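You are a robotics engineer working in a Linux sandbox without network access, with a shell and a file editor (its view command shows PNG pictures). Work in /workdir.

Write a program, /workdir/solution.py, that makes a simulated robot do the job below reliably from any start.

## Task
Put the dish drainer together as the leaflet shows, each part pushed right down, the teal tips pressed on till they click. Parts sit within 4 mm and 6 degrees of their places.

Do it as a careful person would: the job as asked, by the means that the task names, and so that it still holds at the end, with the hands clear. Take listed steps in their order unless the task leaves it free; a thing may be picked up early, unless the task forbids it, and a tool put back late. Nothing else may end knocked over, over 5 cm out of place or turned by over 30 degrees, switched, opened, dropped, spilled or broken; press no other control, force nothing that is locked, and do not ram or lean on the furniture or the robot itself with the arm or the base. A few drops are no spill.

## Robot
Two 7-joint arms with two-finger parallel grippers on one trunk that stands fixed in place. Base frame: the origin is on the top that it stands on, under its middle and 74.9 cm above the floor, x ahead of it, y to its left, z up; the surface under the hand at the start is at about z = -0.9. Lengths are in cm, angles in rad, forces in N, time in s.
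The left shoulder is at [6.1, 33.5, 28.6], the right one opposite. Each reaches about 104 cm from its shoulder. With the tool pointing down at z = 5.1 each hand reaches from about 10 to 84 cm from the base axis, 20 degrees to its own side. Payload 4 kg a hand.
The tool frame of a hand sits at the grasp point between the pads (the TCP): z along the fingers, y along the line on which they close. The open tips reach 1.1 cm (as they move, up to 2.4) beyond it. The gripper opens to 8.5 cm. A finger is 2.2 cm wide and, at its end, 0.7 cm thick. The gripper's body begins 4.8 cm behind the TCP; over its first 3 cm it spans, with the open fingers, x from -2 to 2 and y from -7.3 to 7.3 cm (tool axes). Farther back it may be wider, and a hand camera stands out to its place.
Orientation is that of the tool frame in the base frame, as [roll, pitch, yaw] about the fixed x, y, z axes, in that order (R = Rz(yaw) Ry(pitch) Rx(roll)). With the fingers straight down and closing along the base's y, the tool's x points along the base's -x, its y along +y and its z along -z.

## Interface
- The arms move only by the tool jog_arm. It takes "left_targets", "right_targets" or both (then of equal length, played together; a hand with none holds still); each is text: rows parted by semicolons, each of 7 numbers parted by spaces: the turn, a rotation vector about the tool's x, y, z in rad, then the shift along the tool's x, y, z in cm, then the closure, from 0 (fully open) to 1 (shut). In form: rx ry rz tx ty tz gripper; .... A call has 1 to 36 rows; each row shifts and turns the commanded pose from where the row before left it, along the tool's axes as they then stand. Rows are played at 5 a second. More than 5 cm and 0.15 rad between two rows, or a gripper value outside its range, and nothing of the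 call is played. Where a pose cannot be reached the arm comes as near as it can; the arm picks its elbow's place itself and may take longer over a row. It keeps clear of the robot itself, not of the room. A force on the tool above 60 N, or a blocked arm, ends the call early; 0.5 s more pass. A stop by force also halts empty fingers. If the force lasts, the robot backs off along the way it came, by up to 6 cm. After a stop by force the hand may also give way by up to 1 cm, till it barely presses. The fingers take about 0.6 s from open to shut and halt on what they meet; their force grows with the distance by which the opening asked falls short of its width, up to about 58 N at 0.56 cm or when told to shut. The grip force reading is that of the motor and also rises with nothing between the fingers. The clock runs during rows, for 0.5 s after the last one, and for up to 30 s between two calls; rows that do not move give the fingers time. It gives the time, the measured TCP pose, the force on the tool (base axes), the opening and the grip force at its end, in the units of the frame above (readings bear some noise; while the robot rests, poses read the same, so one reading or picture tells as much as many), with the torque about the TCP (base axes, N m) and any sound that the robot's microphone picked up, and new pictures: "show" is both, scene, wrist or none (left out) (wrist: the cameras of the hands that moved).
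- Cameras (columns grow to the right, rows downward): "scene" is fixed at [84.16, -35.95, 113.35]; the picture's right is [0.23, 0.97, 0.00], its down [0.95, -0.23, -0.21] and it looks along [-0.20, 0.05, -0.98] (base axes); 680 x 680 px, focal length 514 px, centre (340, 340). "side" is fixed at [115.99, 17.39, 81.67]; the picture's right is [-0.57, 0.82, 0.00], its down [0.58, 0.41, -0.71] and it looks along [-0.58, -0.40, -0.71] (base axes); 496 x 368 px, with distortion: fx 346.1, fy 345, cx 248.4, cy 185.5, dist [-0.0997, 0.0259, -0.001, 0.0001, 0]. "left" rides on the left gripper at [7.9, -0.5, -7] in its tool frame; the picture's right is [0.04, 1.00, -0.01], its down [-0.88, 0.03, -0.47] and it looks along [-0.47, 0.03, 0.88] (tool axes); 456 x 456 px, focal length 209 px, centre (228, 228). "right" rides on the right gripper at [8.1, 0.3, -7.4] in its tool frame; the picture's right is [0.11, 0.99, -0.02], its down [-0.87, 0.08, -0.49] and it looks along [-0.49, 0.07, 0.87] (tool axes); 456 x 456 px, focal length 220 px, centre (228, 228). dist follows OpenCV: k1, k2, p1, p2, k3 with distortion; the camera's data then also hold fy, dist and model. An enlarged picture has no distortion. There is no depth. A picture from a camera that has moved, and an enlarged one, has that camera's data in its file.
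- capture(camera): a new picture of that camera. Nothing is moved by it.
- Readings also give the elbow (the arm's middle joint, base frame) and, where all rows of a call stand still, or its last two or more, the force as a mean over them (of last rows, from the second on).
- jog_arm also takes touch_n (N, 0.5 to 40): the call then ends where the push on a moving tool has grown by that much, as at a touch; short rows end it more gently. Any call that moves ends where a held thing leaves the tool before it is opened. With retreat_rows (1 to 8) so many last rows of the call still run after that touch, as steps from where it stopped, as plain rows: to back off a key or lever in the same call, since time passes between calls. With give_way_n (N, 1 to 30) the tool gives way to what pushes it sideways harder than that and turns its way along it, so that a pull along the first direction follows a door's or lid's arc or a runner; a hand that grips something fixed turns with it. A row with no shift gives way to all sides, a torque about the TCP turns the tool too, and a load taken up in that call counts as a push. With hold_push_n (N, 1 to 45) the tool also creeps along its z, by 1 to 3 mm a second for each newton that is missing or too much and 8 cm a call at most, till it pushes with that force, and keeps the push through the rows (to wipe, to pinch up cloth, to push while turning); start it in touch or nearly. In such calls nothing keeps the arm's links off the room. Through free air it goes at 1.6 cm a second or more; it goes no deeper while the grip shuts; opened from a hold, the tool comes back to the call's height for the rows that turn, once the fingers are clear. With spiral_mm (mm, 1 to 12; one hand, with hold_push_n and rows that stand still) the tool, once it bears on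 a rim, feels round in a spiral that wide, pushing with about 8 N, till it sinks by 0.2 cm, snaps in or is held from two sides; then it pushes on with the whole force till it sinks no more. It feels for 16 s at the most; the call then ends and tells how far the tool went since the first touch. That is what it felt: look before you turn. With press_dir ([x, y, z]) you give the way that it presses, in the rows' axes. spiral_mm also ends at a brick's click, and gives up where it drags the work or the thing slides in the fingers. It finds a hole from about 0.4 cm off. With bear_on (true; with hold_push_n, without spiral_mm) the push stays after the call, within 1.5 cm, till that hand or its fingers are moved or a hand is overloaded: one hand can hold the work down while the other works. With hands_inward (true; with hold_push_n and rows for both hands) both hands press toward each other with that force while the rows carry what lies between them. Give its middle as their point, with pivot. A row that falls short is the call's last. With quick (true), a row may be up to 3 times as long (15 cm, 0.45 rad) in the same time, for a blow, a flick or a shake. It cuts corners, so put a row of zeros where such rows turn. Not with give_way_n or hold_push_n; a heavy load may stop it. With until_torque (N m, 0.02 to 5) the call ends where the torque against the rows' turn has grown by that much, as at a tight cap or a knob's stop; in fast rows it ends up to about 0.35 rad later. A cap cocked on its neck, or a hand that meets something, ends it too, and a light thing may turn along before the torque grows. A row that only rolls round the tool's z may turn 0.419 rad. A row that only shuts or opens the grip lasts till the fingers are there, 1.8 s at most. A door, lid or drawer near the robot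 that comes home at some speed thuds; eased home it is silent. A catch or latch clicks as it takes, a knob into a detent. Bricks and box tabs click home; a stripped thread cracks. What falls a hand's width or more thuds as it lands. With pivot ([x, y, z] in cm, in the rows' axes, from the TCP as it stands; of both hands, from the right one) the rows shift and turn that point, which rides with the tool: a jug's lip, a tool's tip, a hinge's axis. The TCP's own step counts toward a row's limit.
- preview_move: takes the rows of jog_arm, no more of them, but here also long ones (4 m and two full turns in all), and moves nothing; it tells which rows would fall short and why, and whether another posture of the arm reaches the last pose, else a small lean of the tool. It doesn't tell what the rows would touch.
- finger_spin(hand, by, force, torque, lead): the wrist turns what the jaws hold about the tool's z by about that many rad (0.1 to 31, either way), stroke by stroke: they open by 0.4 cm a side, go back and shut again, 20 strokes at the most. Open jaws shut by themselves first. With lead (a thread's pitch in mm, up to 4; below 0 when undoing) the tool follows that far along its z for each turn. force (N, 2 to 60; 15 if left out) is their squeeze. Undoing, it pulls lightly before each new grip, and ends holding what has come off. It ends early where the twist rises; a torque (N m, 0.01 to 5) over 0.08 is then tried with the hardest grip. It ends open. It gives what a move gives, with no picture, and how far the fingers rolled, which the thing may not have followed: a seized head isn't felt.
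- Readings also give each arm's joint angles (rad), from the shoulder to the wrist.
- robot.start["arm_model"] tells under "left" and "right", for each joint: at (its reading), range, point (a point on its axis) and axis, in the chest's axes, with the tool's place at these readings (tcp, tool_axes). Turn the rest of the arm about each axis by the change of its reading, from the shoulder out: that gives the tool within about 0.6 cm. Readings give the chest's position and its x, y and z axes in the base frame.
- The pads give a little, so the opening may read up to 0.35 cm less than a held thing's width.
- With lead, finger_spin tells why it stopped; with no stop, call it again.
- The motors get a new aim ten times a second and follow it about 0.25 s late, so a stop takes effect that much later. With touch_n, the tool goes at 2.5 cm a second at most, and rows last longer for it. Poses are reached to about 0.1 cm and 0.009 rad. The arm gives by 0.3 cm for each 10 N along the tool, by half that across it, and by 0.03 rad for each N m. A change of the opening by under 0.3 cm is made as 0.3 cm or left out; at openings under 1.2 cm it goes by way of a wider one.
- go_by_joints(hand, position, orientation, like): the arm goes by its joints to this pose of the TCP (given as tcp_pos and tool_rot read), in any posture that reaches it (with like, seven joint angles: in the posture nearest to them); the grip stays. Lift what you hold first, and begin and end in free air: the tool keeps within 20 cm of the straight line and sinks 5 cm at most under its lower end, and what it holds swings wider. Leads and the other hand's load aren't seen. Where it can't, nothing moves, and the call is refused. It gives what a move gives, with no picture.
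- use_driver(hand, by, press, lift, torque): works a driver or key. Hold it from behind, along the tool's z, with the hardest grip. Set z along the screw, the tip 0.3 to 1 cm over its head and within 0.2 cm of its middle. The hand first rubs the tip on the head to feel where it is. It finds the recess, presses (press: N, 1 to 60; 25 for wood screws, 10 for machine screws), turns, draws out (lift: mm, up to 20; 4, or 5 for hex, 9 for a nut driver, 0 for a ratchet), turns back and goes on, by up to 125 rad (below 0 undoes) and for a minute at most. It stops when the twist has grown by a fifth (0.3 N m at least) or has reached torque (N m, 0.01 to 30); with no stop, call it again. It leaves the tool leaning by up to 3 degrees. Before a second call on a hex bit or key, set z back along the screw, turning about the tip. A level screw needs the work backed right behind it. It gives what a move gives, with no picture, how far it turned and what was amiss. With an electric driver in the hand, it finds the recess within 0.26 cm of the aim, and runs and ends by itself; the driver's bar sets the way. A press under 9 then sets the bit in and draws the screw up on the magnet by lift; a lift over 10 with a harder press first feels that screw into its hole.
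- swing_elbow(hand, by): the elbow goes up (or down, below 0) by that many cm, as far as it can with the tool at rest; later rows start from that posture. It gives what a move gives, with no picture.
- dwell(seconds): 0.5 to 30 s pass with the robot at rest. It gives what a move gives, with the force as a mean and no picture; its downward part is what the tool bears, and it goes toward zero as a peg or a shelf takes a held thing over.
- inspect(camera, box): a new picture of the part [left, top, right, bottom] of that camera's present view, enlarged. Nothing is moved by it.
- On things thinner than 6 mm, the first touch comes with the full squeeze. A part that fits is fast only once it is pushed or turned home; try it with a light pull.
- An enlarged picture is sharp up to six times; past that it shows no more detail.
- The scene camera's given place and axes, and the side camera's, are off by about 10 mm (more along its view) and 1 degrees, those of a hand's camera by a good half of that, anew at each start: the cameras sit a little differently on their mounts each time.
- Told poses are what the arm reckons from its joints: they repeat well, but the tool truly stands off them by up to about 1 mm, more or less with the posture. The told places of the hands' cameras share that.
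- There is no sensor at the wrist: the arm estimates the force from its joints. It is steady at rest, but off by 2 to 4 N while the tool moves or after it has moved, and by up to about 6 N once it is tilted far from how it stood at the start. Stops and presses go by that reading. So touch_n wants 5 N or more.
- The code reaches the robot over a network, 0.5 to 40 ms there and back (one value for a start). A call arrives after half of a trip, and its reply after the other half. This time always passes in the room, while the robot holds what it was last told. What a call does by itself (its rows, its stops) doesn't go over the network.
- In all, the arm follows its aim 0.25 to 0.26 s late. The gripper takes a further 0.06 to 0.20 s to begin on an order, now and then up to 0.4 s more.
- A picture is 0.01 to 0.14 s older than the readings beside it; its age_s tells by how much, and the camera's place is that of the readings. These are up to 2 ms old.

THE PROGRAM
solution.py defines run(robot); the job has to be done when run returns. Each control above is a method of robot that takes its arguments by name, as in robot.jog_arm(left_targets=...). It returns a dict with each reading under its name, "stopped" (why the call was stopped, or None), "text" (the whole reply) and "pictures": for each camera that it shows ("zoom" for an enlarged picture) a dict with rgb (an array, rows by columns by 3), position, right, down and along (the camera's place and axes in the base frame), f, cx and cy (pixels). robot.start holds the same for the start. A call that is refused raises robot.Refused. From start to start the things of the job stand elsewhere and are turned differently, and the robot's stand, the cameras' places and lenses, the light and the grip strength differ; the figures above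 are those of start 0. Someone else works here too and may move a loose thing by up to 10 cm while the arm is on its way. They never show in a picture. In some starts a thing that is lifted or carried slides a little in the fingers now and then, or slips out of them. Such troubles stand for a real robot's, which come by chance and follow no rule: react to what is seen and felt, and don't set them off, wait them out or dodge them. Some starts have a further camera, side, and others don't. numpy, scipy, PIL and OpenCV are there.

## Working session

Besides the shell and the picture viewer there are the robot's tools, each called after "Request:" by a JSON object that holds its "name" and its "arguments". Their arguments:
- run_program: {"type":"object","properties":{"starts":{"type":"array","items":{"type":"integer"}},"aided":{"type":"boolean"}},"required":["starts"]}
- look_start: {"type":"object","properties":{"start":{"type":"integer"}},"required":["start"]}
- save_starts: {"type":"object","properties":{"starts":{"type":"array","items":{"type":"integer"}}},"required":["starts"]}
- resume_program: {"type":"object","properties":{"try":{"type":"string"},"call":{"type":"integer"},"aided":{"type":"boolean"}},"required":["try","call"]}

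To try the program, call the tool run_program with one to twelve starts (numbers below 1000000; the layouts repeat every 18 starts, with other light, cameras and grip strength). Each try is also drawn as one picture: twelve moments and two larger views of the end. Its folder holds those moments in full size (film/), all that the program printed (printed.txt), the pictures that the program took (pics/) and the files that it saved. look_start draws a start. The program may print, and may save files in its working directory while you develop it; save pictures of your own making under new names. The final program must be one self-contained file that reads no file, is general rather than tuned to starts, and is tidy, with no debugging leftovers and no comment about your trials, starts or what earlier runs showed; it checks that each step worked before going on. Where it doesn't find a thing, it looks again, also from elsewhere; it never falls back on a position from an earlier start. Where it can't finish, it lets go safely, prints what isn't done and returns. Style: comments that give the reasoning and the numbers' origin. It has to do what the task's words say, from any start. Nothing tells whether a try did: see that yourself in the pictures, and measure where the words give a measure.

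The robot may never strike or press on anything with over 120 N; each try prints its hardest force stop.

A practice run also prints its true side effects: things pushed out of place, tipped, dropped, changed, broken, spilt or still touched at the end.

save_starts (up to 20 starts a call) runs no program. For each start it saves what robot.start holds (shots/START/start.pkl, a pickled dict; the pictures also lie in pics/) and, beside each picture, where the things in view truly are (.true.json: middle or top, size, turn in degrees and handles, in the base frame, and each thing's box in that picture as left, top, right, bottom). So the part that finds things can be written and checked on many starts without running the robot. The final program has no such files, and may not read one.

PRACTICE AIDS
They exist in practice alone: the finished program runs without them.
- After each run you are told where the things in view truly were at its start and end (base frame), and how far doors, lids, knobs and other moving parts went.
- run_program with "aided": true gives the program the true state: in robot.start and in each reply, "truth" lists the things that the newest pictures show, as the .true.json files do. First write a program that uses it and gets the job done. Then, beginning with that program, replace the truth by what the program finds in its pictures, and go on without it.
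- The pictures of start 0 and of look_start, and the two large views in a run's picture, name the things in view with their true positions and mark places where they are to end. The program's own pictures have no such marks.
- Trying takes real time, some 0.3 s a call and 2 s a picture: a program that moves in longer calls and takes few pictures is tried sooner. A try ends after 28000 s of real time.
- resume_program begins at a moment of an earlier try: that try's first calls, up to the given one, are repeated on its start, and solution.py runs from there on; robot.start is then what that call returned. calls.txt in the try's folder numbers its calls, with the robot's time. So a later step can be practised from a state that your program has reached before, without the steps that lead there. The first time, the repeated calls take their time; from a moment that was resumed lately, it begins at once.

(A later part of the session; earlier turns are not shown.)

```bash
cd /workdir; cat src/0_about.py src/b_models.py
```

```text
"""Put the dish drainer together as its leaflet shows: onto the base go three low hoops, three
tall hoops, the cutlery holder with its divider, four pegs, and a tip on each peg.

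The sockets leave the parts less than a millimetre of play, and the cameras' told poses are off
by several. So the program rests on one measuring tool, a model of the kit fitted to the edges
in enlarged pictures from the hand cameras:

  Survey    finds the base, calibrates both cameras on it, and finds the parts, upright or fallen.
  Planner   chooses the part, the arm and the grasp that suit both where a part is and where it goes.
  Job       has one arm work while the other watches. A held part and its place are measured in the
            same pictures; the part is pushed home, and counts only once it is seen to be there.

Whatever does not go as planned raises Trouble. The hands then lift clear, the table is searched
anew, and the work goes on from what is found.
"""



# --------------------------------------------------------------------------
# The kit and the hand. The measures were taken from enlarged pictures and are
# given for a base 30 cm long; the whole kit shares one scale, found at run time.
# Each thing's origin is in the middle of its foot, with z up.
# --------------------------------------------------------------------------

FLOOR = 1.4                                         # the base's inner floor, which all parts stand on
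HOOP_XS = [-12.8 + 2.8 * i for i in range(6)]       # its six pairs of hoop sockets
HOOP_Y, HOOP_SPAN, WIRE = 3.0, 4.0, 0.4             # their middle line, half span and the wire's radius
PEG_XS, PEG_Y = [-12.0 + 5.5 * i for i in range(4)], -6.6
SEAT_X, SEAT_Y = 10.0, 3.0                          # the frame that takes the holder
STAND = 5.53, -7.0                                  # the slot for the divider on its tray
HOLDER_FLOOR, PEG_SHOULDER, TRAY_FLOOR = 0.4, 8.5, 0.5
HEIGHT = {"low hoop": 6.9, "tall hoop": 10.4, "holder": 8.5, "divider": 10.55, "peg": 9.35, "tip": 1.8}

KIT = {"holder": 1, "tall hoop": 3, "low hoop": 3, "divider": 1, "peg": 4, "tip": 4}    # most telling first
TRAYS = ("hoop tray", "peg tray")
FLAT_KINDS = ("base", *TRAYS)
TEAL_KINDS = ("holder", "low hoop", "tip")
ROUND_KINDS = ("peg", "tip")


def _socket(x, y, foot, top, bore, outer, look):
    """A sleeve; its dark bore begins under a chamfer 1.2 mm deep."""
    return [rod((x, y, foot), (x, y, top), outer, look), rod((x, y, foot), (x, y, top - 0.12), bore, HOLE)]


def _walls(x, y, half_x, half_y, thick, foot, top, look):
    return [wall for s in (-1, 1) for wall in (
        box((x - half_x, y + s * half_y, foot), (x + half_x, y + s * (half_y - thick), top), look),
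        box((x + s * half_x, y - half_y + thick, foot), (x + s * (half_x - thick), y + half_y - thick, top), look))]


def _base():
    """A slab with a rim, the holder's frame, and the sockets for hoops and pegs."""
    solids = [box((-15, -10, 0), (15, 10, FLOOR), LIGHT)]
    solids += _walls(0, 0, 14.97, 9.97, 0.4, FLOOR, 1.87, LIGHT)
    solids += _walls(SEAT_X, SEAT_Y, 3.15, 4.85, 0.28, FLOOR, 2.56, LIGHT)
    for x, side in itertools.product(HOOP_XS, (-1, 1)):
        solids += _socket(x, HOOP_Y + side * HOOP_SPAN, FLOOR, 3.0, 0.42, 0.8, LIGHT)
    for x in PEG_XS:
        solids += _socket(x, PEG_Y, FLOOR, 3.2, 0.62, 1.0, LIGHT)
    return solids


def _tray():
    return [box((-10.4, -11.2, 0), (10.4, 11.2, TRAY_FLOOR), WOOD), *_walls(0, 0, 10.6, 11.37, 0.47, 0, 1.42, WOOD)]


def _hoop_tray():
    return _tray() + [solid for x in (-6.22, 0, 6.22) for y in (-9.32, -1.32, 1.32, 9.32)
                      for solid in _socket(x, y, TRAY_FLOOR, 2.2, 0.4, 0.8, WOOD)]


def _peg_tray():
    stand = _walls(*STAND, 3.05, 0.67, 0.42, TRAY_FLOOR, 2.35, WOOD)
    return _tray() + stand + [solid for y in (-7.5, -2.5, 2.5, 7.5)
                              for solid in _socket(-7.03, y, TRAY_FLOOR, 2.15, 0.62, 1.02, WOOD)]


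def _hoop(height, look):
    """A wire arch in the x-z plane, its bends made of four straight pieces each."""
    bend, angle = 1.6, np.linspace(0, np.pi / 2, 5)
    corner = np.c_[HOOP_SPAN - bend + bend * np.cos(angle), 0 * angle, height - WIRE - bend + bend * np.sin(angle)]
    line = np.r_[[[HOOP_SPAN, 0, 0]], corner, corner[::-1] * [-1, 1, 1], [[-HOOP_SPAN, 0, 0]]]
    return [rod(start, end, WIRE, look) for start, end in zip(line, line[1:])]


def _holder():
    """An open box, with a pair of ribs in each long wall to guide the divider."""
    ribs = [box((s * 2.52, t * 0.26, HOLDER_FLOOR), (s * 2.12, t * 0.53, 7.83), TEAL)
            for s in (-1, 1) for t in (-1, 1)]
    return (_walls(0, 0, 2.8, 4.5, 0.28, 0, HEIGHT["holder"], TEAL) + ribs
            + [box((-2.52, -4.22, 0), (2.52, 4.22, HOLDER_FLOOR), TEAL)])


SHAPES = {kind: Shape.of(solids) for kind, solids in {
    "base": _base(),
    "hoop tray": _hoop_tray(),
    "peg tray": _peg_tray(),
    "low hoop": _hoop(HEIGHT["low hoop"], TEAL),
    "tall hoop": _hoop(HEIGHT["tall hoop"], BLACK),
    "holder": _holder(),
    "divider": [box((-2.45, -0.2, 0), (2.45, 0.2, 8.2), BLACK),
                box((-1.37, -0.2, 8.2), (1.37, 0.2, HEIGHT["divider"]), BLACK)],
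    "peg": [rod((0, 0, 0), (0, 0, PEG_SHOULDER), 0.6, BLACK),
            rod((0, 0, PEG_SHOULDER), (0, 0, HEIGHT["peg"]), 0.39, BLACK)],
    "tip": [rod((0, 0, 0), (0, 0, 1.4), 0.85, TEAL), rod((0, 0, 0.85), (0, 0, 0.05), 0.45, HOLE),
            rod((0, 0, 1.4), (0, 0, HEIGHT["tip"]), 0.5, TEAL)],
    # The wide open finger tips in the tool frame: black rubber on a grey plate.
    "pads": [box((-1.1, s * inner, -2.64), (1.1, s * outer, 1.11), look)
             for s in (-1, 1) for inner, outer, look in ((4.265, 4.465, BLACK), (4.465, 5.0, LIGHT))],
}.items()}


def finger_reach(opening):
    """How far the finger tips stand beyond the TCP: they swing on links 5.75 cm long."""
    return np.sqrt(5.75 ** 2 - (opening / 2 - 0.57) ** 2) - 3.3


def hand_shape(opening, camera):
    """Gripper, cameras and wrist in the tool frame; camera is the hand camera's pose in it."""
    pad, tip = opening / 2, finger_reach(opening)
    swing = np.arcsin(3.7 / 5.75) - np.arcsin((pad - 0.57) / 5.75)
    knuckle = np.array([0, pad + 0.75, tip - 4.45])
    outer = knuckle + [0, 1.8, -0.65]
    crank = apply(pose((0, 3.06, -8.35), (swing, 0, 0)), [0, 3.15, -0.41])
    solids = []
    for s in (np.array([1, 1, 1]), np.array([1, -1, 1])):
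        solids += [box(s * [-1.1, pad, tip - 3.75], s * [1.1, pad + 0.8, tip], ROUGH),
                   box(s * [-0.8, pad + 0.5, tip - 4.4], s * [0.8, pad + 1.45, tip - 0.6], ROUGH),
                   rod(s * [0, 1.32, -7.75], s * (knuckle + [0, 0, 0.5]), 0.65, ROUGH, 1.95),
                   rod(s * knuckle, s * (outer + [0, 0.5, -0.2]), 0.65, ROUGH, 1.5),
                   rod(s * outer, s * (crank + 0.12 * (crank - outer)), 0.65, ROUGH, 1.6)]
    housing = apply(camera, [[0, 0, -0.2], [0, 0, -3.2]])
    return Shape.of(solids + [
        box((-1.6, -2.8, -8.5), (1.6, 2.8, -4.8), ROUGH),           # palm
        rod((0, 0, -8.3), (0, 0, -31), 3.9, ROUGH),                 # body and wrist
        rod(*housing, 1.6, ROUGH, 1.6),
        rod(housing[1], (3, 0, -11), 0.8, ROUGH),                   # the camera's bracket
        box((3, -4.8, -15.8), (8.2, 4.8, -12), ROUGH),              # sensor head above it
        box((-5.7, -2.5, -10.5), (-3, 2.5, -6.4), ROUGH)])          # box on the far side


class Thing:
    """A part of the kit, the base or a tray, where it is believed to be."""

    def __init__(self, kind, frame):
        self.kind, self.frame = kind, frame
        self.hand = None    # while a hand holds it, frame is relative to that hand's tool
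        self.place = None   # the Place it sits in, once it is fitted


class Place:
    """Where a part belongs: on the base, on the part in another place, or on a tray. It goes in by depth."""

    def __init__(self, kind, spot, yaw, depth, on=None, tray=None):
        self.kind, self.spot, self.yaw, self.depth, self.on, self.tray = kind, np.array(spot), yaw, depth, on, tray
        self.part, self.tried, self.tamped = None, False, False

    def host(self, scene):
        return self.on.part if self.on else self.tray or scene.base

    def frame(self, scene, like=None):
        """The part's pose when home; of the poses that look the same, the one nearest to like."""
        frame = self.host(scene).frame @ pose(self.spot * scene.scale, (0, 0, self.yaw))
        if like is None:
            return frame
        off = yaw_of(inverse(frame) @ like)
        return frame @ turned(z=off if self.kind in ROUND_KINDS else np.pi * round(off / np.pi))

    def height(self, scene, frame):
        return (frame - self.frame(scene))[2, 3]

    def reopen(self):
        """Count its part as loose again."""
        self.part.place = None
        self.part = None

    def holds(self, scene, frame, askew=None):
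        """Whether a part at this pose is in this place or on its mouth; a tip can jam at 30 degrees."""
        off, askew = inverse(self.frame(scene, frame)) @ frame, askew or (0.7 if self.kind == "tip" else 0.2)
        return (length(off[:2, 3]) < 0.5 and -0.5 < off[2, 3] < self.depth * scene.scale + 0.3
                and length(turn_of(off)) < askew)


def leaflet():
    """The places in the order of the leaflet's steps 2 to 7 (step 1 is the base itself).

    The hoops are fitted from the holder's end outward, which leaves one side of each free.
    """
    hoops = [Place("low hoop" if i >= 3 else "tall hoop", (HOOP_XS[i], HOOP_Y, FLOOR), np.pi / 2, 1.6)
             for i in (5, 4, 3, 2, 1, 0)]
    holder = Place("holder", (SEAT_X, SEAT_Y, FLOOR), 0, 1.16)
    divider = Place("divider", (0, 0, HOLDER_FLOOR), 0, 7.43, holder)
    pegs = [Place("peg", (x, PEG_Y, FLOOR), 0, 1.8) for x in PEG_XS]
    tips = [Place("tip", (0, 0, PEG_SHOULDER), 0, 0.85, peg) for peg in pegs]
    return [*hoops, holder, divider, *pegs, *tips]
```

```bash
cd /workdir/dev; sed -n '52,116p;146,193p' ../runs/064_start106/dev.txt | cut -c1-150
```

```text
 159.7 #122   confirm low hoop 0.96 603 [68.814 -8.488  0.054] up [-0. -0.  1.]
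 159.7 #122   confirm low hoop 0.96 626 [ 59.903 -15.742   0.053] up [-0.  0.  1.]
 159.7 #122 === PLAN 0 low hoop right cost 0.0 at [ 55.958 -11.657   0.052] lean 0.00 0.00 open 2.4 [0.    0.    0.747]
 175.9 #125 pre-grasp 0.99 162 [ 0.016 -0.017 -0.   ] [-0.001  0.    -0.001]
 178.8 #129 pre-grasp 1.0 164 [-0.003  0.012 -0.   ] [-0.001  0.     0.   ]
 183.2 #132 gripped 0.72 of 0.75 [0.4, -1.2, 0.9] [-0.026 -0.034  0.035]
 189.0 #139   sight 2 0.72 base 1.00/1167 low hoop 0.99/151 [ 0.03  0.   -0.05] [-0.002 -0.002  0.003]
 192.8 #142   sight 2 0.72 base 0.99/856 low hoop 0.97/204 [ 0.02 -0.02  0.06] [ 0.002 -0.005 -0.002]
 197.1 #144    > jog_arm {'touch_n': 9.0} stopped in row 7 (right hand): touch; the  {}
 198.4 #145    > jog_arm {'touch_n': 9.0} stopped in row 4 (right hand): touch; the  {}
 198.4 #145   touch 1.14 [-0.026  0.051  1.139] [-1.3, -0.5, 1.1]
 199.9 #146   push 7 [-0.056  0.041  1.069] [-0.2, 0.8, 4.8] 0.72 [ 0.004 -0.003 -0.001]
 201.4 #147   push 13 [-0.036  0.031  0.999] [-1.0, 0.1, 12.1] 0.72 [ 0.001  0.001 -0.001]
 202.9 #148   push 20 [-0.016 -0.039  0.799] [-2.3, 0.7, 16.9] 0.72 [-0.     0.003 -0.003]
 204.4 #149   push 25 [-0.006 -0.109  0.529] [-2.0, -3.3, 24.6] 0.72 [-0.    -0.002 -0.002]
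 205.9 #150   push 31 [-0.166 -0.179 -0.041] [-1.9, -2.6, 26.9] 0.72 [-0.006 -0.001 -0.001]
 207.4 #151   ease 0.0 [-0.166 -0.159 -0.051] [-2.0, -2.9, 4.4]
 212.9 #159   CHECK 0.97 0 [-0.083 -0.019  0.139] tilt 0.036 low hoop base [44.98  13.666 -0.391]
 212.9 #159 === TAMP 0 low hoop left 0.0
 221.2 #161   lookout 1 [31.269 -8.658 32.   ]
 228.8 #167   CHECK 0.98 0 [-0.1   -0.021  0.149] tilt 0.036 low hoop base [44.89  13.511 -0.351]
 238.3 #171    > jog_arm {'touch_n': 9.0} stopped in row 18 (left hand): touch; the  {}
 239.4 #172    > jog_arm {'touch_n': 9.0} stopped in row 3 (left hand): touch; the c {}
 239.4 #172   touch -0.00 [-0.084 -0.122 -0.001] [-0.6, 1.0, 0.8]
 240.9 #173   push 7 [-0.104 -0.102 -0.021] [-0.5, -0.8, 8.2] 0.0 [-0.004 -0.004 -0.006]
 242.4 #174   push 14 [-0.104 -0.092 -0.021] [-1.4, -1.4, 14.3] 0.0 [-0.002 -0.003 -0.001]
 243.9 #175   push 21 [-0.104 -0.092 -0.031] [-1.4, -0.7, 21.9] 0.0 [ 0.002 -0.001 -0.001]
 245.4 #176   push 28 [-0.114 -0.082 -0.041] [-2.1, -0.9, 28.2] 0.0 [-0.001 -0.004 -0.002]
 246.9 #177   push 35 [-0.104 -0.072 -0.041] [-1.1, -0.4, 34.4] 0.0 [-0.002 -0.001 -0.003]
 248.4 #178   push 42 [-0.104 -0.082 -0.051] [-0.2, 0.0, 40.5] 0.0 [-0.001  0.001 -0.003]
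 249.9 #179   push 44 [-0.104 -0.082 -0.051] [-0.7, -0.7, 44.5] 0.0 [-0.003 -0.001 -0.003]
 251.5 #180   ease 0.0 [-0.144 -0.022  0.009] [-1.6, 0.1, 5.1]
 254.5 #186   CHECK 0.97 0 [-0.097 -0.039  0.148] tilt 0.037 low hoop base [44.889 13.506 -0.345]
 254.5 #186 === PLAN 1 low hoop right cost 1.7 at [68.814 -8.488  0.054] lean 0.00 0.00 open 2.4 [0.    0.    1.947]
 264.8 #188   lookout 1 [42.171 38.268 32.   ]
 272.7 #191 pre-grasp 1.0 168 [-0.023  0.019 -0.   ] [-0.    -0.001 -0.002]
 275.8 #195 pre-grasp 1.0 164 [-0.001  0.004 -0.   ] [-0.001 -0.001 -0.   ]
 280.0 #198 gripped 0.75 of 0.75 [-0.7, -0.3, 1.9] [ 0.039 -0.08   0.116]
 286.1 #205   sight 2 0.75 base 0.97/1301 low hoop 0.99/209 [0.06 0.01 0.01] [-0.009 -0.001  0.002]
 289.9 #208   sight 2 0.75 base 0.95/994 low hoop 0.97/269 [-0.02 -0.01  0.01] [ 0.001  0.005 -0.001]
 294.1 #210    > jog_arm {'touch_n': 9.0} stopped in row 7 (right hand): touch; the  {}
 295.4 #211    > jog_arm {'touch_n': 9.0} stopped in row 4 (right hand): touch; the  {}
 295.4 #211   touch 1.11 [0.022 0.065 1.111] [-0.6, -0.2, 1.1]
 296.9 #212   push 7 [-0.028  0.015  1.051] [-0.1, 0.8, 6.6] 0.75 [ 0.007 -0.004  0.003]
 298.4 #213   push 14 [-0.058  0.055  0.911] [1.6, 0.7, 12.6] 0.75 [-0.    -0.005 -0.   ]
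 300.0 #214   push 21 [-0.018 -0.035  0.621] [3.5, 0.9, 16.0] 0.75 [ 0.001  0.003 -0.001]
 301.5 #215   push 24 [-0.008 -0.005  0.381] [1.4, 0.4, 23.9] 0.72 [ 0.003  0.004 -0.001]
 303.0 #216   push 31 [-0.208 -0.075  0.011] [-0.6, -1.2, 30.9] 0.72 [ 0.001 -0.002 -0.   ]
 304.5 #217   ease 0.0 [-0.168 -0.075  0.021] [-0.6, -0.7, 5.6]
 309.5 #225   CHECK 0.98 0 [-0.062  0.01   0.108] tilt 0.032 low hoop base [44.966 13.616 -0.39 ]
 309.5 #225 === TAMP 1 low hoop left 0.0
 320.8 #228   lookout 1 [ 32.346 -10.58   32.   ]
 328.3 #234   CHECK 0.95 0 [-0.088  0.009  0.145] tilt 0.034 low hoop base [44.864 13.493 -0.355]
 337.9 #238    > jog_arm {'touch_n': 9.0} stopped in row 18 (left hand): touch; the  {}
 339.1 #239    > jog_arm {'touch_n': 9.0} stopped in row 3 (left hand): touch; the c {}
 339.1 #239   touch 0.00 [-0.02  -0.102  0.003] [-0.9, -0.3, 0.9]
 340.6 #240   push 7 [-0.02  -0.082 -0.017] [-0.4, -1.7, 8.3] 0.0 [-0.005 -0.     0.001]
 342.1 #241   push 14 [-0.03  -0.072 -0.027] [-1.7, -0.9, 14.5] 0.0 [-0.003 -0.003  0.001]
 343.6 #242   push 21 [-0.03  -0.082 -0.027] [0.3, -1.5, 19.3] 0.0 [-0.001 -0.003  0.001]
 345.1 #243   push 27 [-0.02  -0.102 -0.037] [-1.0, -1.5, 27.3] 0.0 [-0.002 -0.005  0.001]
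 346.6 #244   push 34 [-0.01  -0.092 -0.047] [-0.9, -1.0, 32.9] 0.0 [-0.004 -0.004 -0.   ]
 348.1 #245   push 41 [-0.    -0.112 -0.047] [-2.3, -0.6, 41.0] 0.0 [-0.005 -0.001 -0.001]
 349.6 #246   push 44 [-0.    -0.112 -0.047] [-0.7, -0.7, 42.2] 0.0 [-0.006 -0.005 -0.   ]
 351.1 #247   ease 0.0 [-0.04  -0.052 -0.007] [-1.1, -0.7, 4.3]
 353.9 #253   CHECK 0.95 0 [-0.088 -0.086  0.131] tilt 0.034 low hoop base [44.857 13.482 -0.379]
 444.9 #325   CHECK 0.96 0 [-0.014 -0.096 -0.022] tilt 0.010 tall hoop base [44.913 13.602 -0.433]
 444.9 #325 === PLAN 4 tall hoop right cost 0.2 at [ 62.726 -19.455   0.057] lean 0.00 0.00 open 2.4 [0.    0.    0.747]
 449.6 #327 pre-grasp 1.0 196 [-0.068  0.013 -0.   ] [-0.    -0.002  0.003]
 451.5 #331 pre-grasp 1.0 187 [-0.004  0.    -0.001] [-0.    -0.001 -0.   ]
 456.0 #334 gripped 0.72 of 0.75 [-0.7, -0.4, 2.4] [ 0.04   0.03  -0.037]
 461.7 #341   sight 2 0.72 base 0.90/697 tall hoop 0.96/254 [-0.02 -0.01  0.06] [ 0.007 -0.004  0.001]
 465.6 #344   sight 2 0.72 base 0.90/646 tall hoop 0.94/285 [0.01 0.   0.03] [ 0.001 -0.    -0.001]
 470.0 #346    > jog_arm {'touch_n': 9.0} stopped in row 7 (right hand): touch; the  {}
 471.2 #347    > jog_arm {'touch_n': 9.0} stopped in row 3 (right hand): touch; the  {}
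 471.2 #347   touch 1.13 [0.001 0.002 1.129] [-0.4, -0.7, -1.0]
 472.7 #348   push 7 [-0.009  0.012  1.089] [0.6, 0.1, 4.9] 0.72 [0.    0.002 0.002]
 474.2 #349   push 13 [ 0.021 -0.018  0.929] [-0.2, -0.2, 12.2] 0.72 [0.004 0.001 0.001]
 475.7 #350   push 20 [ 0.031 -0.028  0.649] [-1.3, -0.5, 18.5] 0.72 [ 0.002 -0.     0.001]
 477.2 #351   push 26 [-0.159 -0.148  0.009] [-3.5, -3.0, 22.9] 0.72 [ 0.004 -0.006  0.002]
 478.7 #352   ease 0.0 [-0.099 -0.078  0.039] [-0.3, -1.7, 4.4]
 484.1 #360   CHECK 0.98 0 [-0.094 -0.052  0.197] tilt 0.011 tall hoop base [44.879 13.58  -0.444]
 484.1 #360 === TAMP 4 tall hoop left 0.0
 494.8 #363   lookout 1 [ 35.938 -16.34   32.   ]
 502.0 #369   CHECK 0.95 0 [-0.056 -0.038  0.278] tilt 0.016 tall hoop base [44.875 13.498 -0.412]
 509.5 #373    > jog_arm {'touch_n': 9.0} stopped in row 7 (left hand): touch; the c {}
 510.7 #374    > jog_arm {'touch_n': 9.0} stopped in row 4 (left hand): touch; the c {}
 510.7 #374   touch 0.12 [ 0.043 -0.016  0.119] [-0.3, 1.0, 1.8]
 512.2 #375   push 7 [ 0.043 -0.016  0.109] [0.3, -0.9, 7.5] 0.0 [-0.006  0.001 -0.003]
 513.8 #376   push 14 [0.023 0.004 0.099] [1.0, -0.2, 14.3] 0.0 [-0.006 -0.004 -0.001]
 515.2 #377   push 21 [ 0.033 -0.016  0.089] [0.2, -0.6, 21.0] 0.0 [-0.005 -0.003 -0.001]
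 516.8 #378   push 28 [ 0.033 -0.026  0.079] [-0.4, -1.0, 27.5] 0.0 [-0.001 -0.002 -0.001]
 518.2 #379   push 35 [ 0.033 -0.016  0.079] [-0.4, 0.1, 36.3] 0.0 [-0.002 -0.003 -0.001]
 519.8 #380   push 42 [ 0.043 -0.016  0.069] [0.7, -0.9, 42.9] 0.0 [-0.001 -0.002 -0.001]
 521.3 #381   push 44 [ 0.033 -0.006  0.069] [0.3, -0.9, 44.5] 0.0 [-0.002 -0.003 -0.001]
 522.8 #382   ease 0.0 [0.013 0.034 0.089] [0.4, 0.5, 6.1]
 525.2 #388   CHECK 0.97 0 [-0.174 -0.096  0.154] tilt 0.030 tall hoop base [44.848 13.505 -0.407]
 525.2 #388 === PLAN 5 tall hoop right cost 0.9 at [ 72.136 -13.578   0.055] lean 0.16 0.16 open 2.4 [0.    0.    0.747]
 534.5 #390   lookout 1 [44.358 29.153 32.   ]
 542.0 #393 pre-grasp 1.0 179 [-0.081 -0.022 -0.   ] [-0.001 -0.002  0.001]
 543.9 #396 pre-grasp 0.99 173 [-0.014 -0.015 -0.   ] [-0.001 -0.     0.   ]
 548.3 #399 gripped 0.72 of 0.75 [0.2, -1.7, 1.0] [-0.036 -0.062  0.057]
 554.4 #406   sight 2 0.72 base 0.86/548 tall hoop 0.97/236 [-0.05 -0.    0.09] [-0.008  0.002  0.001]
 558.2 #409   sight 2 0.72 base 0.87/535 tall hoop 0.99/268 [0.04 0.01 0.  ] [-0.002 -0.001  0.004]
 562.5 #411    > jog_arm {'touch_n': 9.0} stopped in row 7 (right hand): touch; the  {}
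 563.7 #412    > jog_arm {'touch_n': 9.0} stopped in row 3 (right hand): touch; the  {}
 563.7 #412   touch 1.25 [ 0.025 -0.037  1.249] [-0.5, -0.7, 1.8]
 565.2 #413   push 7 [ 0.025 -0.037  1.249] [-0.1, -0.7, 6.4] 0.72 [ 0.     0.002 -0.002]
 566.7 #414   push 14 [-0.015 -0.027  1.049] [1.1, -0.6, 10.7] 0.72 [-0.     0.004 -0.003]
 568.2 #415   push 19 [-0.005 -0.067  0.759] [-1.0, -0.5, 15.1] 0.72 [ 0.005 -0.001 -0.002]
 569.7 #416   push 23 [ 0.045 -0.017  0.369] [-2.6, -1.3, 22.6] 0.72 [ 0.002 -0.001 -0.002]
 571.2 #417   push 30 [ 0.215 -0.037  0.019] [1.7, -0.6, 28.9] 0.72 [ 0.002  0.009 -0.005]
 572.7 #418   ease 0.0 [ 0.105 -0.007  0.039] [0.9, -1.4, 5.4]
 577.9 #426   CHECK 0.97 0 [ 0.001 -0.064  0.055] tilt 0.019 tall hoop base [44.911 13.569 -0.427]
```

```bash
cd /workdir; cat src/f_robot.py
```

```text
# --------------------------------------------------------------------------
# The robot: arms, paths and cameras.
# --------------------------------------------------------------------------

WIDE = 8.5              # the gripper's full opening
UPPER_ARM, FOREARM, WRIST_TO_TCP = 42.1, 31.4, 30.95    # from the arm model
ARM_FOLD, ARM_REACH = 27.0, 71.0    # shoulder to wrist, 2.5 cm short of what the elbow allows
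JOINT_STIFFNESS = np.array([970.0] * 4 + [420.0] * 3)   # N m / rad, from how the tool gives under a push
AXIAL_GIVE = 0.03       # cm / N along the tool, as stated for the robot
TOUCH = 9.0             # N; the force reading is off by up to 4 N either way in motion
ROW_SHIFT, ROW_TURN, ROWS_A_CALL = 4.5, 0.14, 36    # a little under jog_arm's limits


class Trouble(Exception):
    """A step did not go as planned."""


class OutOfReach(Trouble):
    """An arm fell short of a pose in its present posture."""


def pointing_down(place, yaw, lean=0.0, roll=0.0):
    """A tool pose with the camera toward yaw; lean swings the finger tips to the camera's side."""
    return pose(place, (0, 0, yaw)) @ turned(x=np.pi) @ turned(y=lean) @ turned(x=roll)


def upright(tool, height):
    return pointing_down((*tool[:2, 3], height), yaw_of(tool))


class Arm:
    """One arm: what it can reach, and its moves, given as poses in the base frame."""

    def __init__(self, rig, side, model, chest):
        self.rig, self.side = rig, side
        self.zero, self.limits = np.array(model["at"]), np.array(model["range"])
        self.points = apply(chest, model["point"])
        self.axes = unit(np.array(model["axis"]) @ chest[:3, :3].T)
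        self.zero_tool = chest @ pose(model["tcp"], Rotation.from_matrix(np.array(model["tool_axes"]).T).as_matrix())
        self.shoulder = np.append(self.points[0, :2], self.points[1, 2])
        self.asked_opening, self.push = min(self.opening, WIDE), 0.0
        # Rows add to the commanded pose, which is not told. It is kept here as the running
        # mean of the readings, each of which scatters round it by some 0.4 mm.
        self.aim, self.readings_in_aim = self.tool, 1

    def reading(self, name):
        return self.rig.state[f"{self.side}_{name}"]

    @property
    def tool(self):
        return pose(self.reading("tcp_pos"), Rotation.from_euler("xyz", self.reading("tool_rot")).as_matrix())

    @property
    def joints(self):
        return np.array(self.reading("joint angles"))

    @property
    def opening(self):
        return self.reading("gripper_width")

    # ---- Kinematics

    def chain(self, joints):
        """The tool's pose and each joint's point and axis at these angles."""
        frame, points, axes = np.eye(4), [], []
        for point, axis, change in zip(self.points, self.axes, joints - self.zero):
            points.append(apply(frame, point))
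            axes.append(frame[:3, :3] @ axis)
            turn = cv2.Rodrigues(axis * change)[0]
            frame = frame @ pose(point - turn @ point, turn)
        return frame @ self.zero_tool, np.array(points), np.array(axes)

    def slope(self, joints):
        """The tool's pose, and how it shifts (m) and turns for each radian of each joint."""
        tool, points, axes = self.chain(joints)
        return tool, np.r_[np.cross(axes, tool[:3, 3] - points).T / 100, axes.T]

    def bearing(self, place):
        return np.arctan2(*(np.asarray(place)[1::-1] - self.shoulder[1::-1]))

    def twist(self, tool):
        """The camera's yaw off straight outward; the last joint is about mid-range at 0."""
        return wrap(yaw_of(tool) - self.bearing(tool[:3, 3]))

    def stretch(self, tool):
        return length(apply(tool, [0, 0, -WRIST_TO_TCP]) - self.shoulder)

    def reaches(self, tool):
        """Whether no joint is near its end, and the upper arm rises enough to pass over a leaflet."""
        if abs(self.twist(tool)) > 2.6 or length((self.within_reach(tool) - tool)[:3, 3]) > 0.15:
            return False
        joints = self.upright_posture(tool)
        return joints[1] < 1.2 and (abs(joints[4:]) < self.limits[4:, 1] - 0.15).all()

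    def within_reach(self, tool):
        """The pose, shifted level toward or away from the shoulder if the arm needs that."""
        *level, height = apply(tool, [0, 0, -WRIST_TO_TCP]) - self.shoulder
        nearest, farthest = np.sqrt(np.maximum(np.square([ARM_FOLD, ARM_REACH]) - height ** 2, 24 ** 2))
        level, outward = np.array(level), unit(tool[:2, 3] - self.shoulder[:2])
        shift = outward * max(nearest - level @ outward, 0) - unit(level) * max(length(level) - farthest, 0)
        return pose((*shift, 0)) @ tool

    def upright_posture(self, tool):
        """The joint angles for a pose, with the elbow straight up and the forearm least rolled."""
        wrist = apply(tool, [0, 0, -WRIST_TO_TCP])
        span, bearing, links = self.stretch(tool), self.bearing(wrist), np.array([UPPER_ARM, FOREARM])
        corners = np.arccos(np.clip((links ** 2 + span ** 2 - links[::-1] ** 2) / (2 * links * span), -1, 1))
        upper, fore = np.arccos((wrist - self.shoulder)[2] / span) + corners * [-1, 1]      # from the vertical
        hand = turned(y=-fore) @ turned(z=-bearing) @ tool
        roll = wrap(2 * np.arctan2(hand[1, 2], hand[0, 2])) / 2
        hand, sense = turned(z=-roll) @ hand, np.sign(self.axes[0, 2])     # the arms are mirror images
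        return np.array([sense * bearing, upper, 0, fore - upper, -sense * roll,
                         np.arctan2(hand[0, 2], hand[2, 2]), sense * np.arctan2(hand[1, 0], -hand[1, 1])])

    def sag(self, joints):
        """How much higher the elbow could stand with the hand where it is."""
        shoulder, elbow, wrist = self.chain(joints)[1][[1, 3, 5]]
        line = unit(wrist - shoulder)
        spoke = elbow - shoulder - (elbow - shoulder) @ line * line
        return length(spoke) * length(line[:2]) - spoke[2]

    def postures(self, path, joints=None):
        """The joint angles along a path; like the controller, by the least joint motion."""
        joints, out = self.joints if joints is None else joints, []
        for goal in path:
            for _ in range(3):
                tool, slope = self.slope(joints)
                miss = np.r_[(goal[:3, 3] - tool[:3, 3]) / 100, turn_of(goal @ inverse(tool))]
                joints = joints + slope.T @ np.linalg.solve(slope @ slope.T + 1e-5 * np.eye(6), miss)
            out.append(joints)
        return np.array(out)

    def skeleton(self, joints):
        """Points along the arm, from the shoulder to the finger tips and out to the camera."""
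        tool, points, _ = self.chain(joints)
        corners = [points[1], points[3], points[5], tool[:3, 3], apply(tool, [7, 0, -10])]
        return np.concatenate([np.linspace(a, b, 7) for a, b in zip(corners, corners[1:])])

    def path(self, goals, start=None, pace=ROW_SHIFT):
        """Poses one row apart through the goals. Yaw turns the way round that the last joint allows."""
        poses, here = [], self.aim if start is None else start
        for goal in goals:
            spin = (self.twist(goal) + self.bearing(goal[:3, 3])) - (self.twist(here) + self.bearing(here[:3, 3]))
            if abs(wrap(spin)) < 0.2:
                spin = wrap(spin)
            rest = turn_of(inverse(here) @ turned(z=-spin) @ goal)
            shift = goal[:3, 3] - here[:3, 3]
            count = int(np.ceil(max(length(shift) / pace, (abs(spin) + length(rest)) / ROW_TURN, 1e-6)))
            poses += [pose(here[:3, 3] + share * shift, (turned(z=share * spin) @ here @ turned(*share * rest))[:3, :3])
                      for share in np.arange(1, count + 1) / count]
            here = goal
        return poses

    # ---- Motion

    def play(self, poses, **options):
        """Command the poses, one a row. Returns why that was stopped, or None."""
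        steps = [inverse(a) @ b for a, b in zip([self.aim] + poses, poses)]
        rows = [" ".join(f"{v:.5f}" for v in (*turn_of(step), *step[:3, 3], 1 - self.asked_opening / WIDE))
                for step in steps]
        self.aim = poses[-1]
        for first in range(0, len(rows), ROWS_A_CALL):
            targets = {f"{self.side}_targets": "; ".join(rows[first:first + ROWS_A_CALL])}
            stopped = self.rig.call("jog_arm", **targets, **options)["stopped"]
            if stopped:
                self.aim, self.readings_in_aim = self.tool, 0
                return stopped
        return None

    def move(self, *goals, opening=None, pace=ROW_SHIFT, rest=0):
        """Go through free air by the goals, then rest for some rows."""
        if opening is not None:
            self.asked_opening = float(np.clip(opening, 0, WIDE))
        poses = self.path(goals or [self.aim], pace=pace)
        poses += poses[-1:] * rest
        while poses:
            # Left to itself the elbow drifts sideways and down on long turns, so these are broken to raise it.
            sags = map(self.sag, self.postures(poses))
            count = next((i for i, sag in enumerate(sags) if i > 5 and sag > 7), len(poses))
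            stopped, poses = self.play(poses[:count]), poses[count:]
            miss = inverse(self.aim) @ self.tool
            self.readings_in_aim = 1 if length(miss[:3, 3]) > 0.25 else min(self.readings_in_aim + 1, 6)
            self.aim = self.aim @ pose(miss[:3, 3] / self.readings_in_aim, turn_of(miss) / self.readings_in_aim)
            if stopped:
                raise Trouble(f"the {self.side} arm {stopped}")
            if length(miss[:3, 3]) > 1.5 or length(turn_of(miss)) > 0.06:
                self.aim, self.readings_in_aim = self.tool, 1
                raise OutOfReach(f"the {self.side} arm did not reach its goal")
            if count > 5 and self.sag(self.joints) > 4:
                D("  SWING", self.side, "%.1f" % self.sag(self.joints), self.joints)
                self.rig.call("swing_elbow", hand=self.side, by=self.sag(self.joints))
                D("  swung", "%.1f" % self.sag(self.joints), self.joints, (self.tool - self.aim)[:3, 3])

    def settle(self, goal):
        """After a stop the commanded pose is unknown: read it off, then go to the goal from there."""
        for _ in range(0 if self.readings_in_aim else 2):
            self.move(goal)

    def lower(self, goal, way=UP, pace=0.5):
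        """Come down a line to a goal or to a touch. Returns by how much the tool stays short.

        Friction in the joints can pass for a touch, so only a second stop at the same spot counts.
        """
        short = np.inf
        while stopped := self.play(self.path([goal], pace=pace), touch_n=TOUCH):
            if "blocked" in stopped:
                raise Trouble(f"the {self.side} arm {stopped}")
            last, short = short, (self.tool - goal)[:3, 3] @ way
            self.aim = pose(short * way) @ goal     # a stop leaves the commanded pose on its line
            if short > last - 0.15 or short < 0.1:
                return min(short, last)
        return (self.tool - goal)[:3, 3] @ way

    def bear(self, force, aside=0):
        """Push straight down with a force for about a second, while moving aside by a vector.

        The joints give like springs, so a plain push would also shove the work sideways by a
        third of the force. The aim is shifted and turned by just what they will give.
        """
        (tool, slope), relief = self.slope(self.joints), self.push - force
        shift, turn = relief * (slope @ (slope[2] / JOINT_STIFFNESS)).reshape(2, 3)
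        shift = (100 * shift + relief * AXIAL_GIVE * tool[2, 2] * tool[:3, 2]) * [1, 1, 0] + aside
        # The push closes about half of its gap in each row, and the rows keep step with it.
        poses = [pose(self.aim[:3, 3] + by * shift, (turned(*by * turn) @ self.aim)[:3, :3])
                 for by in (0.4, 0.7, 0.9, 1, 1)]
        stopped = self.play(poses, hold_push_n=max(force, 1), press_dir=(-self.aim[2, :3]).tolist())
        self.push = 0 if stopped else force
        self.aim, self.readings_in_aim = raised(self.aim, self.tool[2, 3] - self.aim[2, 3]), 0

    def sway(self, across):
        """Keep the push up, and urge the held part ever harder to either side. Returns whether it sank.

        In a tight fit, friction keeps a part from sliding down the bevel that is to centre it.
        A centimetre aside puts some 7 N on the divider's foot, a third of what would tip the holder.
        """
        height = self.tool[2, 3]
        for aside in (0.6, -0.6, 1, -1, 1.5, -1.5):
            for way in (aside, -aside):
                if not self.push:   # a stop has ended it
                    return False
                self.bear(self.push, way * across)
                D("  sway", way, self.tool[:3, 3], self.reading("force"), self.opening)
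            if self.tool[2, 3] < height - 0.3:
                return True
        return False

    def ease(self, keep):
        """Take the push off but for some newtons, so that nothing springs away when it is let go."""
        for _ in range(2):
            if self.push > keep or self.reading("force")[2] > keep + 2.5:
                self.bear(keep)
        self.push = 0
        if not keep:
            self.move(raised(self.aim, 0.1))    # the last newton, which the controller has to keep

    def travel(self, goal, height, **settings):
        """Go up to a height if below it, across with the hand upright, and down to the goal."""
        over = [self.within_reach(upright(end, height)) for end in (self.aim, goal) if end[2, 3] < height - 0.5]
        try:
            self.move(*over, goal, rest=1, **settings)
        except OutOfReach:      # a joint has wound up; going by the joints may sink by 5 cm
            if self.aim[2, 3] < height - 0.5:
                self.unwind(self.within_reach(upright(self.aim, height + 5)))
            self.unwind(self.within_reach(upright(goal, max(height + 5, goal[2, 3]))))
            self.move(goal, rest=1)

    def grip(self, opening):
        self.asked_opening = float(np.clip(opening, 0, WIDE))
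        self.play([self.aim] * 2)

    def unwind(self, tool):
        """Go to a pose by the joints, ending with the elbow up and the wrist untwisted."""
        reply = self.rig.call("go_by_joints", hand=self.side, position=tool[:3, 3].tolist(),
                              orientation=Rotation.from_matrix(tool[:3, :3]).as_euler("xyz").tolist(),
                              like=self.upright_posture(tool).tolist())
        self.aim, self.readings_in_aim = self.tool, 1
        if reply["stopped"]:
            raise Trouble(f"the {self.side} arm stopped: {reply['stopped']}")

    # ---- Looking

    def looking_at(self, target, eye, yaw):
        """The tool pose that puts the camera at eye and has the target clear of the fingers."""
        bracket = self.rig.scene.brackets[self.side]
        way = apply(turned(z=-yaw), unit(np.asarray(target) - eye))
        # The camera itself looks 0.5 rad toward the fingers; the free part of its picture is
        # centred 0.2 rad short of that. Sideways its wide angle covers half of the slant.
        lean = np.clip(np.arctan2(way[0], -way[2]) + 0.3, -0.55, 0.75)
        tool = pointing_down((0, 0, 0), yaw, lean, 0.5 * np.arcsin(way[1]))
        return pose(eye - apply(tool, bracket[:3, 3])) @ tool


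class Rig:
    """The robot with its latest readings."""

    def __init__(self, robot, scene):
        self.robot, self.scene, self.state = robot, scene, dict(robot.start)
        chest = pose(self.state["chest position"])
        self.arms = {side: Arm(self, side, robot.start["arm_model"][side], chest) for side in ("left", "right")}
        self.lenses = {side: View(robot.start["pictures"][side], side, scene.mounts, None, None) for side in self.arms}
        self.last_views = {}
        self.clicks = 0     # how many the microphone has picked up
        for side, arm in self.arms.items():
            scene.brackets[side] = inverse(arm.tool) @ self.lenses[side].told

    def other(self, arm):
        return self.arms["left" if arm.side == "right" else "right"]

    def nearest(self, point):
        """Both arms, the one nearer to a point first."""
        return sorted(self.arms.values(), key=lambda arm: length(point - arm.shoulder))

    def frame_of(self, thing):
        return self.arms[thing.hand].tool @ thing.frame if thing.hand else thing.frame

    def call(self, name, **arguments):
        """Use one of the robot's controls, and note what it reports."""
        try:
            reply = getattr(self.robot, name)(**arguments)
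        except self.robot.Refused as refusal:
            raise Trouble(f"{name} was refused: {refusal}") from refusal
        self.state.update(reply)
        self.clicks += any(sound in str(reply.get("heard")) for sound in ("snap", "click"))
        return reply

    def shape(self):
        """Both arms as they stand, a millimetre stouter, to tell what they hide."""
        shapes = []
        for side, arm in self.arms.items():
            _, points, _ = arm.chain(arm.joints)
            shapes += [self.scene.hand(side, arm.opening).at(arm.tool),
                       Shape.of([rod(points[a], points[b], 6, ROUGH) for a, b in ((1, 3), (3, 5))])]
        whole = Shape.joined(shapes)
        whole.half = whole.half + 0.1
        return whole

    def lens(self, camera):
        """The camera's whole field as it now stands."""
        self.lenses[camera].told = self.arms[camera].tool @ self.scene.brackets[camera]
        return self.lenses[camera]

    def sees(self, camera, point):
        """Whether a point is well within a camera's field, with no part of the robot close before it."""
        lens = self.lens(camera)
        ring = point + 6 * np.array([[0, 0, 0], [1, 0, 0], [-1, 0, 0], [0, 1, 0], [0, -1, 0], [0, 0, 2]])
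        own_hand = self.scene.hand(camera, self.arms[camera].opening).at(self.arms[camera].tool)
        hidden = own_hand.cast(lens.eye, unit(ring - lens.eye))[0] >= 0
        return bool(lens.holds(lens.project(ring), 10).all() and not hidden.any())

    def look(self, camera, points=None, margin=1.0, finest=None):
        """Enlarged views that hold the points (or the whole field).

        With finest, the part is split into tiles till a pixel spans no more than that many cm.
        """
        lens = self.lens(camera)
        size = np.array(lens.rgb.shape[1::-1], float)
        low, high, depth = np.zeros(2), size, 50.0
        if points is not None:
            depths = apply(inverse(lens.frame), points)[:, 2]
            if depths.min() < 1:
                return []
            pixels, depth = lens.project(points), np.median(depths)
            low = np.maximum(pixels.min(0) - margin * lens.f / depth, 0)
            high = np.minimum(pixels.max(0) + margin * lens.f / depth, size)
            if (high - low).min() < 4:
                return []
        side = min((high - low).max(), size.min())
        if finest:
            side /= np.ceil(side * depth / lens.f / size.min() / finest)
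        counts = np.ceil((high - low) / side - 0.01).astype(int)
        side = np.clip(side * 1.04, size.max() / 6, size.min())     # sharp up to six times
        views, tools, robot = [], {name: arm.tool for name, arm in self.arms.items()}, self.shape()
        for tile in np.ndindex(*counts):
            corner = np.clip(low + (high - low) * (np.array(tile) + 0.5) / counts - side / 2, 0, size - side)
            reply = self.call("inspect", camera=camera, box=[int(v) for v in (*corner, *corner + side)])
            views.append(View(reply["pictures"]["zoom"], camera, self.scene.mounts, tools, robot))
        last = self.last_views.get(camera)
        for view in views:
            view.station = camera, self.state["t"]
            if last and abs(view.told - last.told).max() < 0.05:    # the arm has not moved, nor has its error
                view.shift = last.shift
            self.last_views[camera] = view
        return views
```

```bash
cd /workdir/dev; grep -n "PLAN 12" ../runs/064_start108/dev.txt | cut -c1-60; awk '/PLAN 12/{f=1} f' ../runs/064_start108/dev.txt | grep -v "sight\|pre-grasp\|lookout\|jog_arm" | cut -c1-140 | head -110
```

```text
263: 766.3 #571 === PLAN 12 tip right cost 0.7 at [55.682  3
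 766.3 #571 === PLAN 12 tip right cost 0.7 at [55.682  3.431 -0.312] lean 0.00 0.00 open 3.4 [0.    0.    1.842]
 785.5 #581 gripped 1.76 of 1.76 [-0.4, -0.1, 1.5] [ 0.03  -0.022 -0.132]
 804.3 #594   touch 0.87 [0.019 0.04  0.874] [0.6, 0.0, 1.6]
 805.9 #595   push 2 [-0.011  0.04   0.814] [0.3, 0.0, 2.9] 1.76 [-0.003  0.004 -0.   ]
 807.4 #596   push 5 [-0.061  0.03   0.724] [0.4, -0.5, 5.0] 1.76 [-0.004  0.003 -0.   ]
 808.9 #597   push 8 [-0.041  0.05   0.674] [0.3, -0.6, 6.9] 1.76 [-0.004  0.001 -0.   ]
 810.5 #598   push 10 [-0.051  0.07   0.624] [0.8, -1.1, 9.9] 1.76 [-0.001  0.002 -0.   ]
 812.0 #599   push 12 [-0.021  0.05   0.554] [0.4, -0.7, 12.2] 1.76 [-0.002  0.001 -0.   ]
 813.5 #600   push 15 [-0.031  0.07   0.504] [0.7, -1.7, 14.1] 1.76 [-0.002 -0.001 -0.   ]
 815.1 #601   push 18 [0.019 0.    0.464] [1.2, -1.0, 17.6] 1.76 [ 0.005  0.001 -0.001]
 816.6 #602   push 20 [-0.011  0.02   0.434] [2.0, -1.7, 19.3] 1.76 [ 0.004 -0.001 -0.001]
 818.1 #603   push 22 [-0.001  0.08   0.354] [0.6, -2.9, 22.2] 1.76 [-0.001 -0.001 -0.001]
 819.7 #604   push 25 [-0.091  0.04  -0.066] [-0.6, -0.9, 25.0] 1.76 [ 0.     0.004 -0.001]
 822.0 #606   ease 0.0 [-0.011  0.     0.144] [1.1, -2.0, 0.3]
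 827.1 #614   CHECK 0.88 0 [ 0.011 -0.012 -0.027] tilt 0.006 tip base [ 53.018 -26.632  -0.78 ]
 827.1 #614 === PLAN 13 tip right cost 0.7 at [62.998  2.688 -0.316] lean 0.00 0.00 open 3.4 [0.    0.    1.842]
 845.5 #624 gripped 1.76 of 1.76 [-0.3, -1.1, 1.9] [-0.022 -0.014  0.034]
 852.2 #629   BASE refound 0.7195704057279236 [-0.02   0.076  0.006] 0.0041655723070361805
 860.4 #636   touch 0.83 [-0.013  0.033  0.832] [0.1, -1.1, 2.0]
 861.9 #637   push 2 [-0.013  0.033  0.812] [-0.1, -1.1, 3.3] 1.76 [ 0.    -0.003 -0.   ]
 863.5 #638   push 5 [-0.043  0.033  0.742] [0.4, -0.5, 4.6] 1.76 [ 0.001 -0.004 -0.   ]
 865.0 #639   push 8 [-0.043  0.073  0.622] [-0.2, -1.0, 7.7] 1.76 [ 0.002 -0.    -0.   ]
 866.5 #640   push 10 [-0.023  0.023  0.602] [-0.3, -0.9, 9.6] 1.76 [ 0.002 -0.    -0.   ]
 868.1 #641   push 12 [-0.043  0.013  0.552] [0.5, -1.0, 12.4] 1.76 [ 0.003 -0.005 -0.   ]
 869.6 #642   push 15 [-0.053 -0.007  0.492] [0.7, -1.1, 14.7] 1.76 [ 0.003 -0.005 -0.   ]
 871.1 #643   push 18 [-0.033  0.013  0.442] [0.5, -0.9, 17.2] 1.76 [ 0.     0.005 -0.   ]
 872.7 #644   push 20 [-0.023  0.023  0.422] [0.4, -0.9, 20.4] 1.76 [ 0.     0.002 -0.   ]
 874.2 #645   push 22 [-0.033  0.023  0.372] [0.0, -0.8, 21.4] 1.76 [ 0.     0.002 -0.   ]
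 875.8 #646   push 25 [-0.023 -0.007 -0.018] [0.8, -1.4, 22.3] 1.76 [-0.001 -0.001 -0.   ]
 878.0 #648   ease 0.0 [0.027 0.003 0.112] [0.4, -1.0, -0.2]
 883.0 #654   BASE refound 0.6951351351351351 [0.006 0.076 0.001] 0.0016546393836738282
 883.0 #656   CHECK 0.87 0 [ 0.021  0.012 -0.014] tilt 0.012 tip base [ 53.021 -26.595  -0.797]
 883.0 #656 === PLAN 14 tip right cost 1.2 at [71.214 -0.963 -0.31 ] lean 0.16 0.16 open 3.4 [0.    0.    2.142]
 901.6 #665 gripped 1.76 of 1.76 [0.0, 0.6, 0.9] [ 0.    -0.051 -0.026]
 914.3 #677   touch 0.83 [-0.099  0.009  0.826] [-0.4, -1.8, 2.2]
 915.9 #678   push 2 [-0.069 -0.001  0.796] [0.2, -1.2, 3.2] 1.76 [0.003 0.001 0.001]
 917.4 #679   push 5 [-0.119 -0.011  0.766] [0.1, -1.6, 4.6] 1.76 [0.004 0.003 0.   ]
 919.0 #680   push 8 [-0.099  0.009  0.756] [0.5, -2.0, 7.4] 1.76 [ 0.002 -0.001  0.001]
 920.5 #681   push 10 [-0.079  0.019  0.616] [0.9, -2.0, 9.4] 1.76 [ 0.003 -0.003  0.001]
 922.0 #682   push 12 [-0.109 -0.001  0.596] [1.1, -2.1, 12.3] 1.76 [-0.001  0.     0.002]
 923.6 #683   push 15 [-0.079  0.029  0.566] [0.2, -1.7, 14.9] 1.76 [-0.001 -0.002  0.002]
 925.1 #684   push 18 [-0.059 -0.001  0.466] [-0.2, -0.6, 18.1] 1.76 [-0.001 -0.006  0.003]
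 926.6 #685   push 20 [-0.019  0.019  0.416] [0.4, -1.0, 20.0] 1.76 [-0.001 -0.008  0.001]
 928.2 #686   push 22 [-0.019  0.029  0.346] [1.6, -1.0, 23.6] 1.76 [0.    0.001 0.002]
 929.7 #687   push 25 [-0.049 -0.011  0.316] [2.6, -0.7, 24.7] 1.76 [-0.001 -0.001  0.002]
 931.2 #688   push 28 [-0.089 -0.011 -0.064] [2.8, 0.1, 21.6] 1.76 [-0.001 -0.001  0.002]
 933.5 #690   ease 0.0 [-0.019  0.039  0.106] [1.7, 0.3, -0.6]
 938.5 #698   CHECK 0.88 0 [0.038 0.034 0.114] tilt 0.008 tip base [ 52.952 -26.552  -0.872]
 938.5 #698 === PLAN 15 tip right cost 1.4 at [66.684  1.599 -0.316] lean 0.16 0.16 open 3.4 [0.    0.    2.142]
 953.2 #706 gripped 1.73 of 1.76 [1.2, 0.8, 2.1] [ 0.018  0.084 -0.12 ]
 964.9 #718   touch 0.85 [-0.    -0.04   0.847] [0.4, -0.2, 0.6]
 966.4 #719   push 2 [ 0.01  -0.03   0.767] [0.6, -0.2, 3.2] 1.73 [ 0.005 -0.002  0.   ]
 968.0 #720   push 5 [-0.04   0.     0.757] [1.3, -0.1, 4.7] 1.73 [ 0.006 -0.004  0.   ]
 969.5 #721   push 8 [-0.04  -0.01   0.657] [0.9, -1.3, 7.7] 1.73 [-0.001  0.002  0.001]
 971.0 #722   push 10 [-0.03  -0.03   0.637] [0.5, -0.8, 9.7] 1.73 [0.    0.001 0.001]
 972.6 #723   push 12 [-0.04  -0.02   0.607] [0.3, -1.0, 12.1] 1.73 [ 0.    -0.003  0.002]
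 974.1 #724   push 15 [ 0.01  -0.03   0.517] [-0.4, -1.3, 14.3] 1.73 [ 0.    -0.003 -0.   ]
 975.6 #725   push 18 [ 0.02  -0.02   0.477] [-0.2, -1.9, 18.5] 1.73 [-0.001 -0.001 -0.007]
 977.2 #726   push 20 [ 0.03  -0.02   0.427] [-0.5, -1.2, 19.8] 1.73 [ 0.     0.001 -0.007]
 978.7 #727   push 22 [ 0.02  -0.02   0.387] [0.1, -1.4, 22.3] 1.73 [ 0.001 -0.002 -0.007]
 980.3 #728   push 25 [-0.05  -0.08  -0.033] [-0.5, -1.5, 25.0] 1.73 [ 0.001 -0.002 -0.008]
 982.5 #730   ease 0.0 [ 0.01  -0.02   0.177] [-0.4, -1.8, 0.0]
 987.1 #738   CHECK 0.88 0 [ 0.023 -0.001 -0.029] tilt 0.003 tip base [ 52.947 -26.547  -0.806]
1010.4 #765   CHECK 0.88 0 [-0.002  0.007 -0.008] tilt 0.004 tip base [ 52.788 -26.525  -0.881]
1010.4 #765   CHECK 0.87 0 [0.105 0.066 0.146] tilt 0.005 tip base [ 52.788 -26.521  -0.883]
1010.4 #765   CHECK 0.88 0 [ 0.047  0.028 -0.016] tilt 0.010 tip base [ 52.788 -26.522  -0.886]
1010.4 #765   CHECK 0.89 0 [ 0.037  0.01  -0.034] tilt 0.003 tip base [ 52.788 -26.525  -0.886]
1010.4 #765   CHECK 0.81 0 [-0.011  0.022  0.116] tilt 0.009 divider base [ 52.786 -26.515  -0.869]
1010.4 #765   CHECK 0.95 0 [-0.016  0.058 -0.025] tilt 0.006 holder base [ 52.787 -26.516  -0.873]
1010.4 #765   CHECK 0.90 0 [ 0.024 -0.011  0.01 ] tilt 0.001 tall hoop base [ 52.785 -26.524  -0.887]
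1010.4 #765   CHECK 0.85 0 [-0.001  0.022  0.007] tilt 0.009 tall hoop base [ 52.786 -26.523  -0.889]
1010.4 #765   CHECK 0.85 0 [-0.006  0.066  0.003] tilt 0.003 tall hoop base [ 52.785 -26.522  -0.89 ]
1010.4 #765   CHECK 0.95 0 [ 0.004 -0.007  0.003] tilt 0.016 low hoop base [ 52.787 -26.52   -0.885]
1010.4 #765   CHECK 0.94 0 [ 0.017  0.006 -0.011] tilt 0.018 low hoop base [ 52.787 -26.515  -0.882]
1010.4 #765   CHECK 0.94 0 [ 0.017 -0.012 -0.002] tilt 0.005 low hoop base [ 52.786 -26.519  -0.882]
1046.4 #767 real 2045 s; calls 1636 s of which pictures 211 s (324)
```

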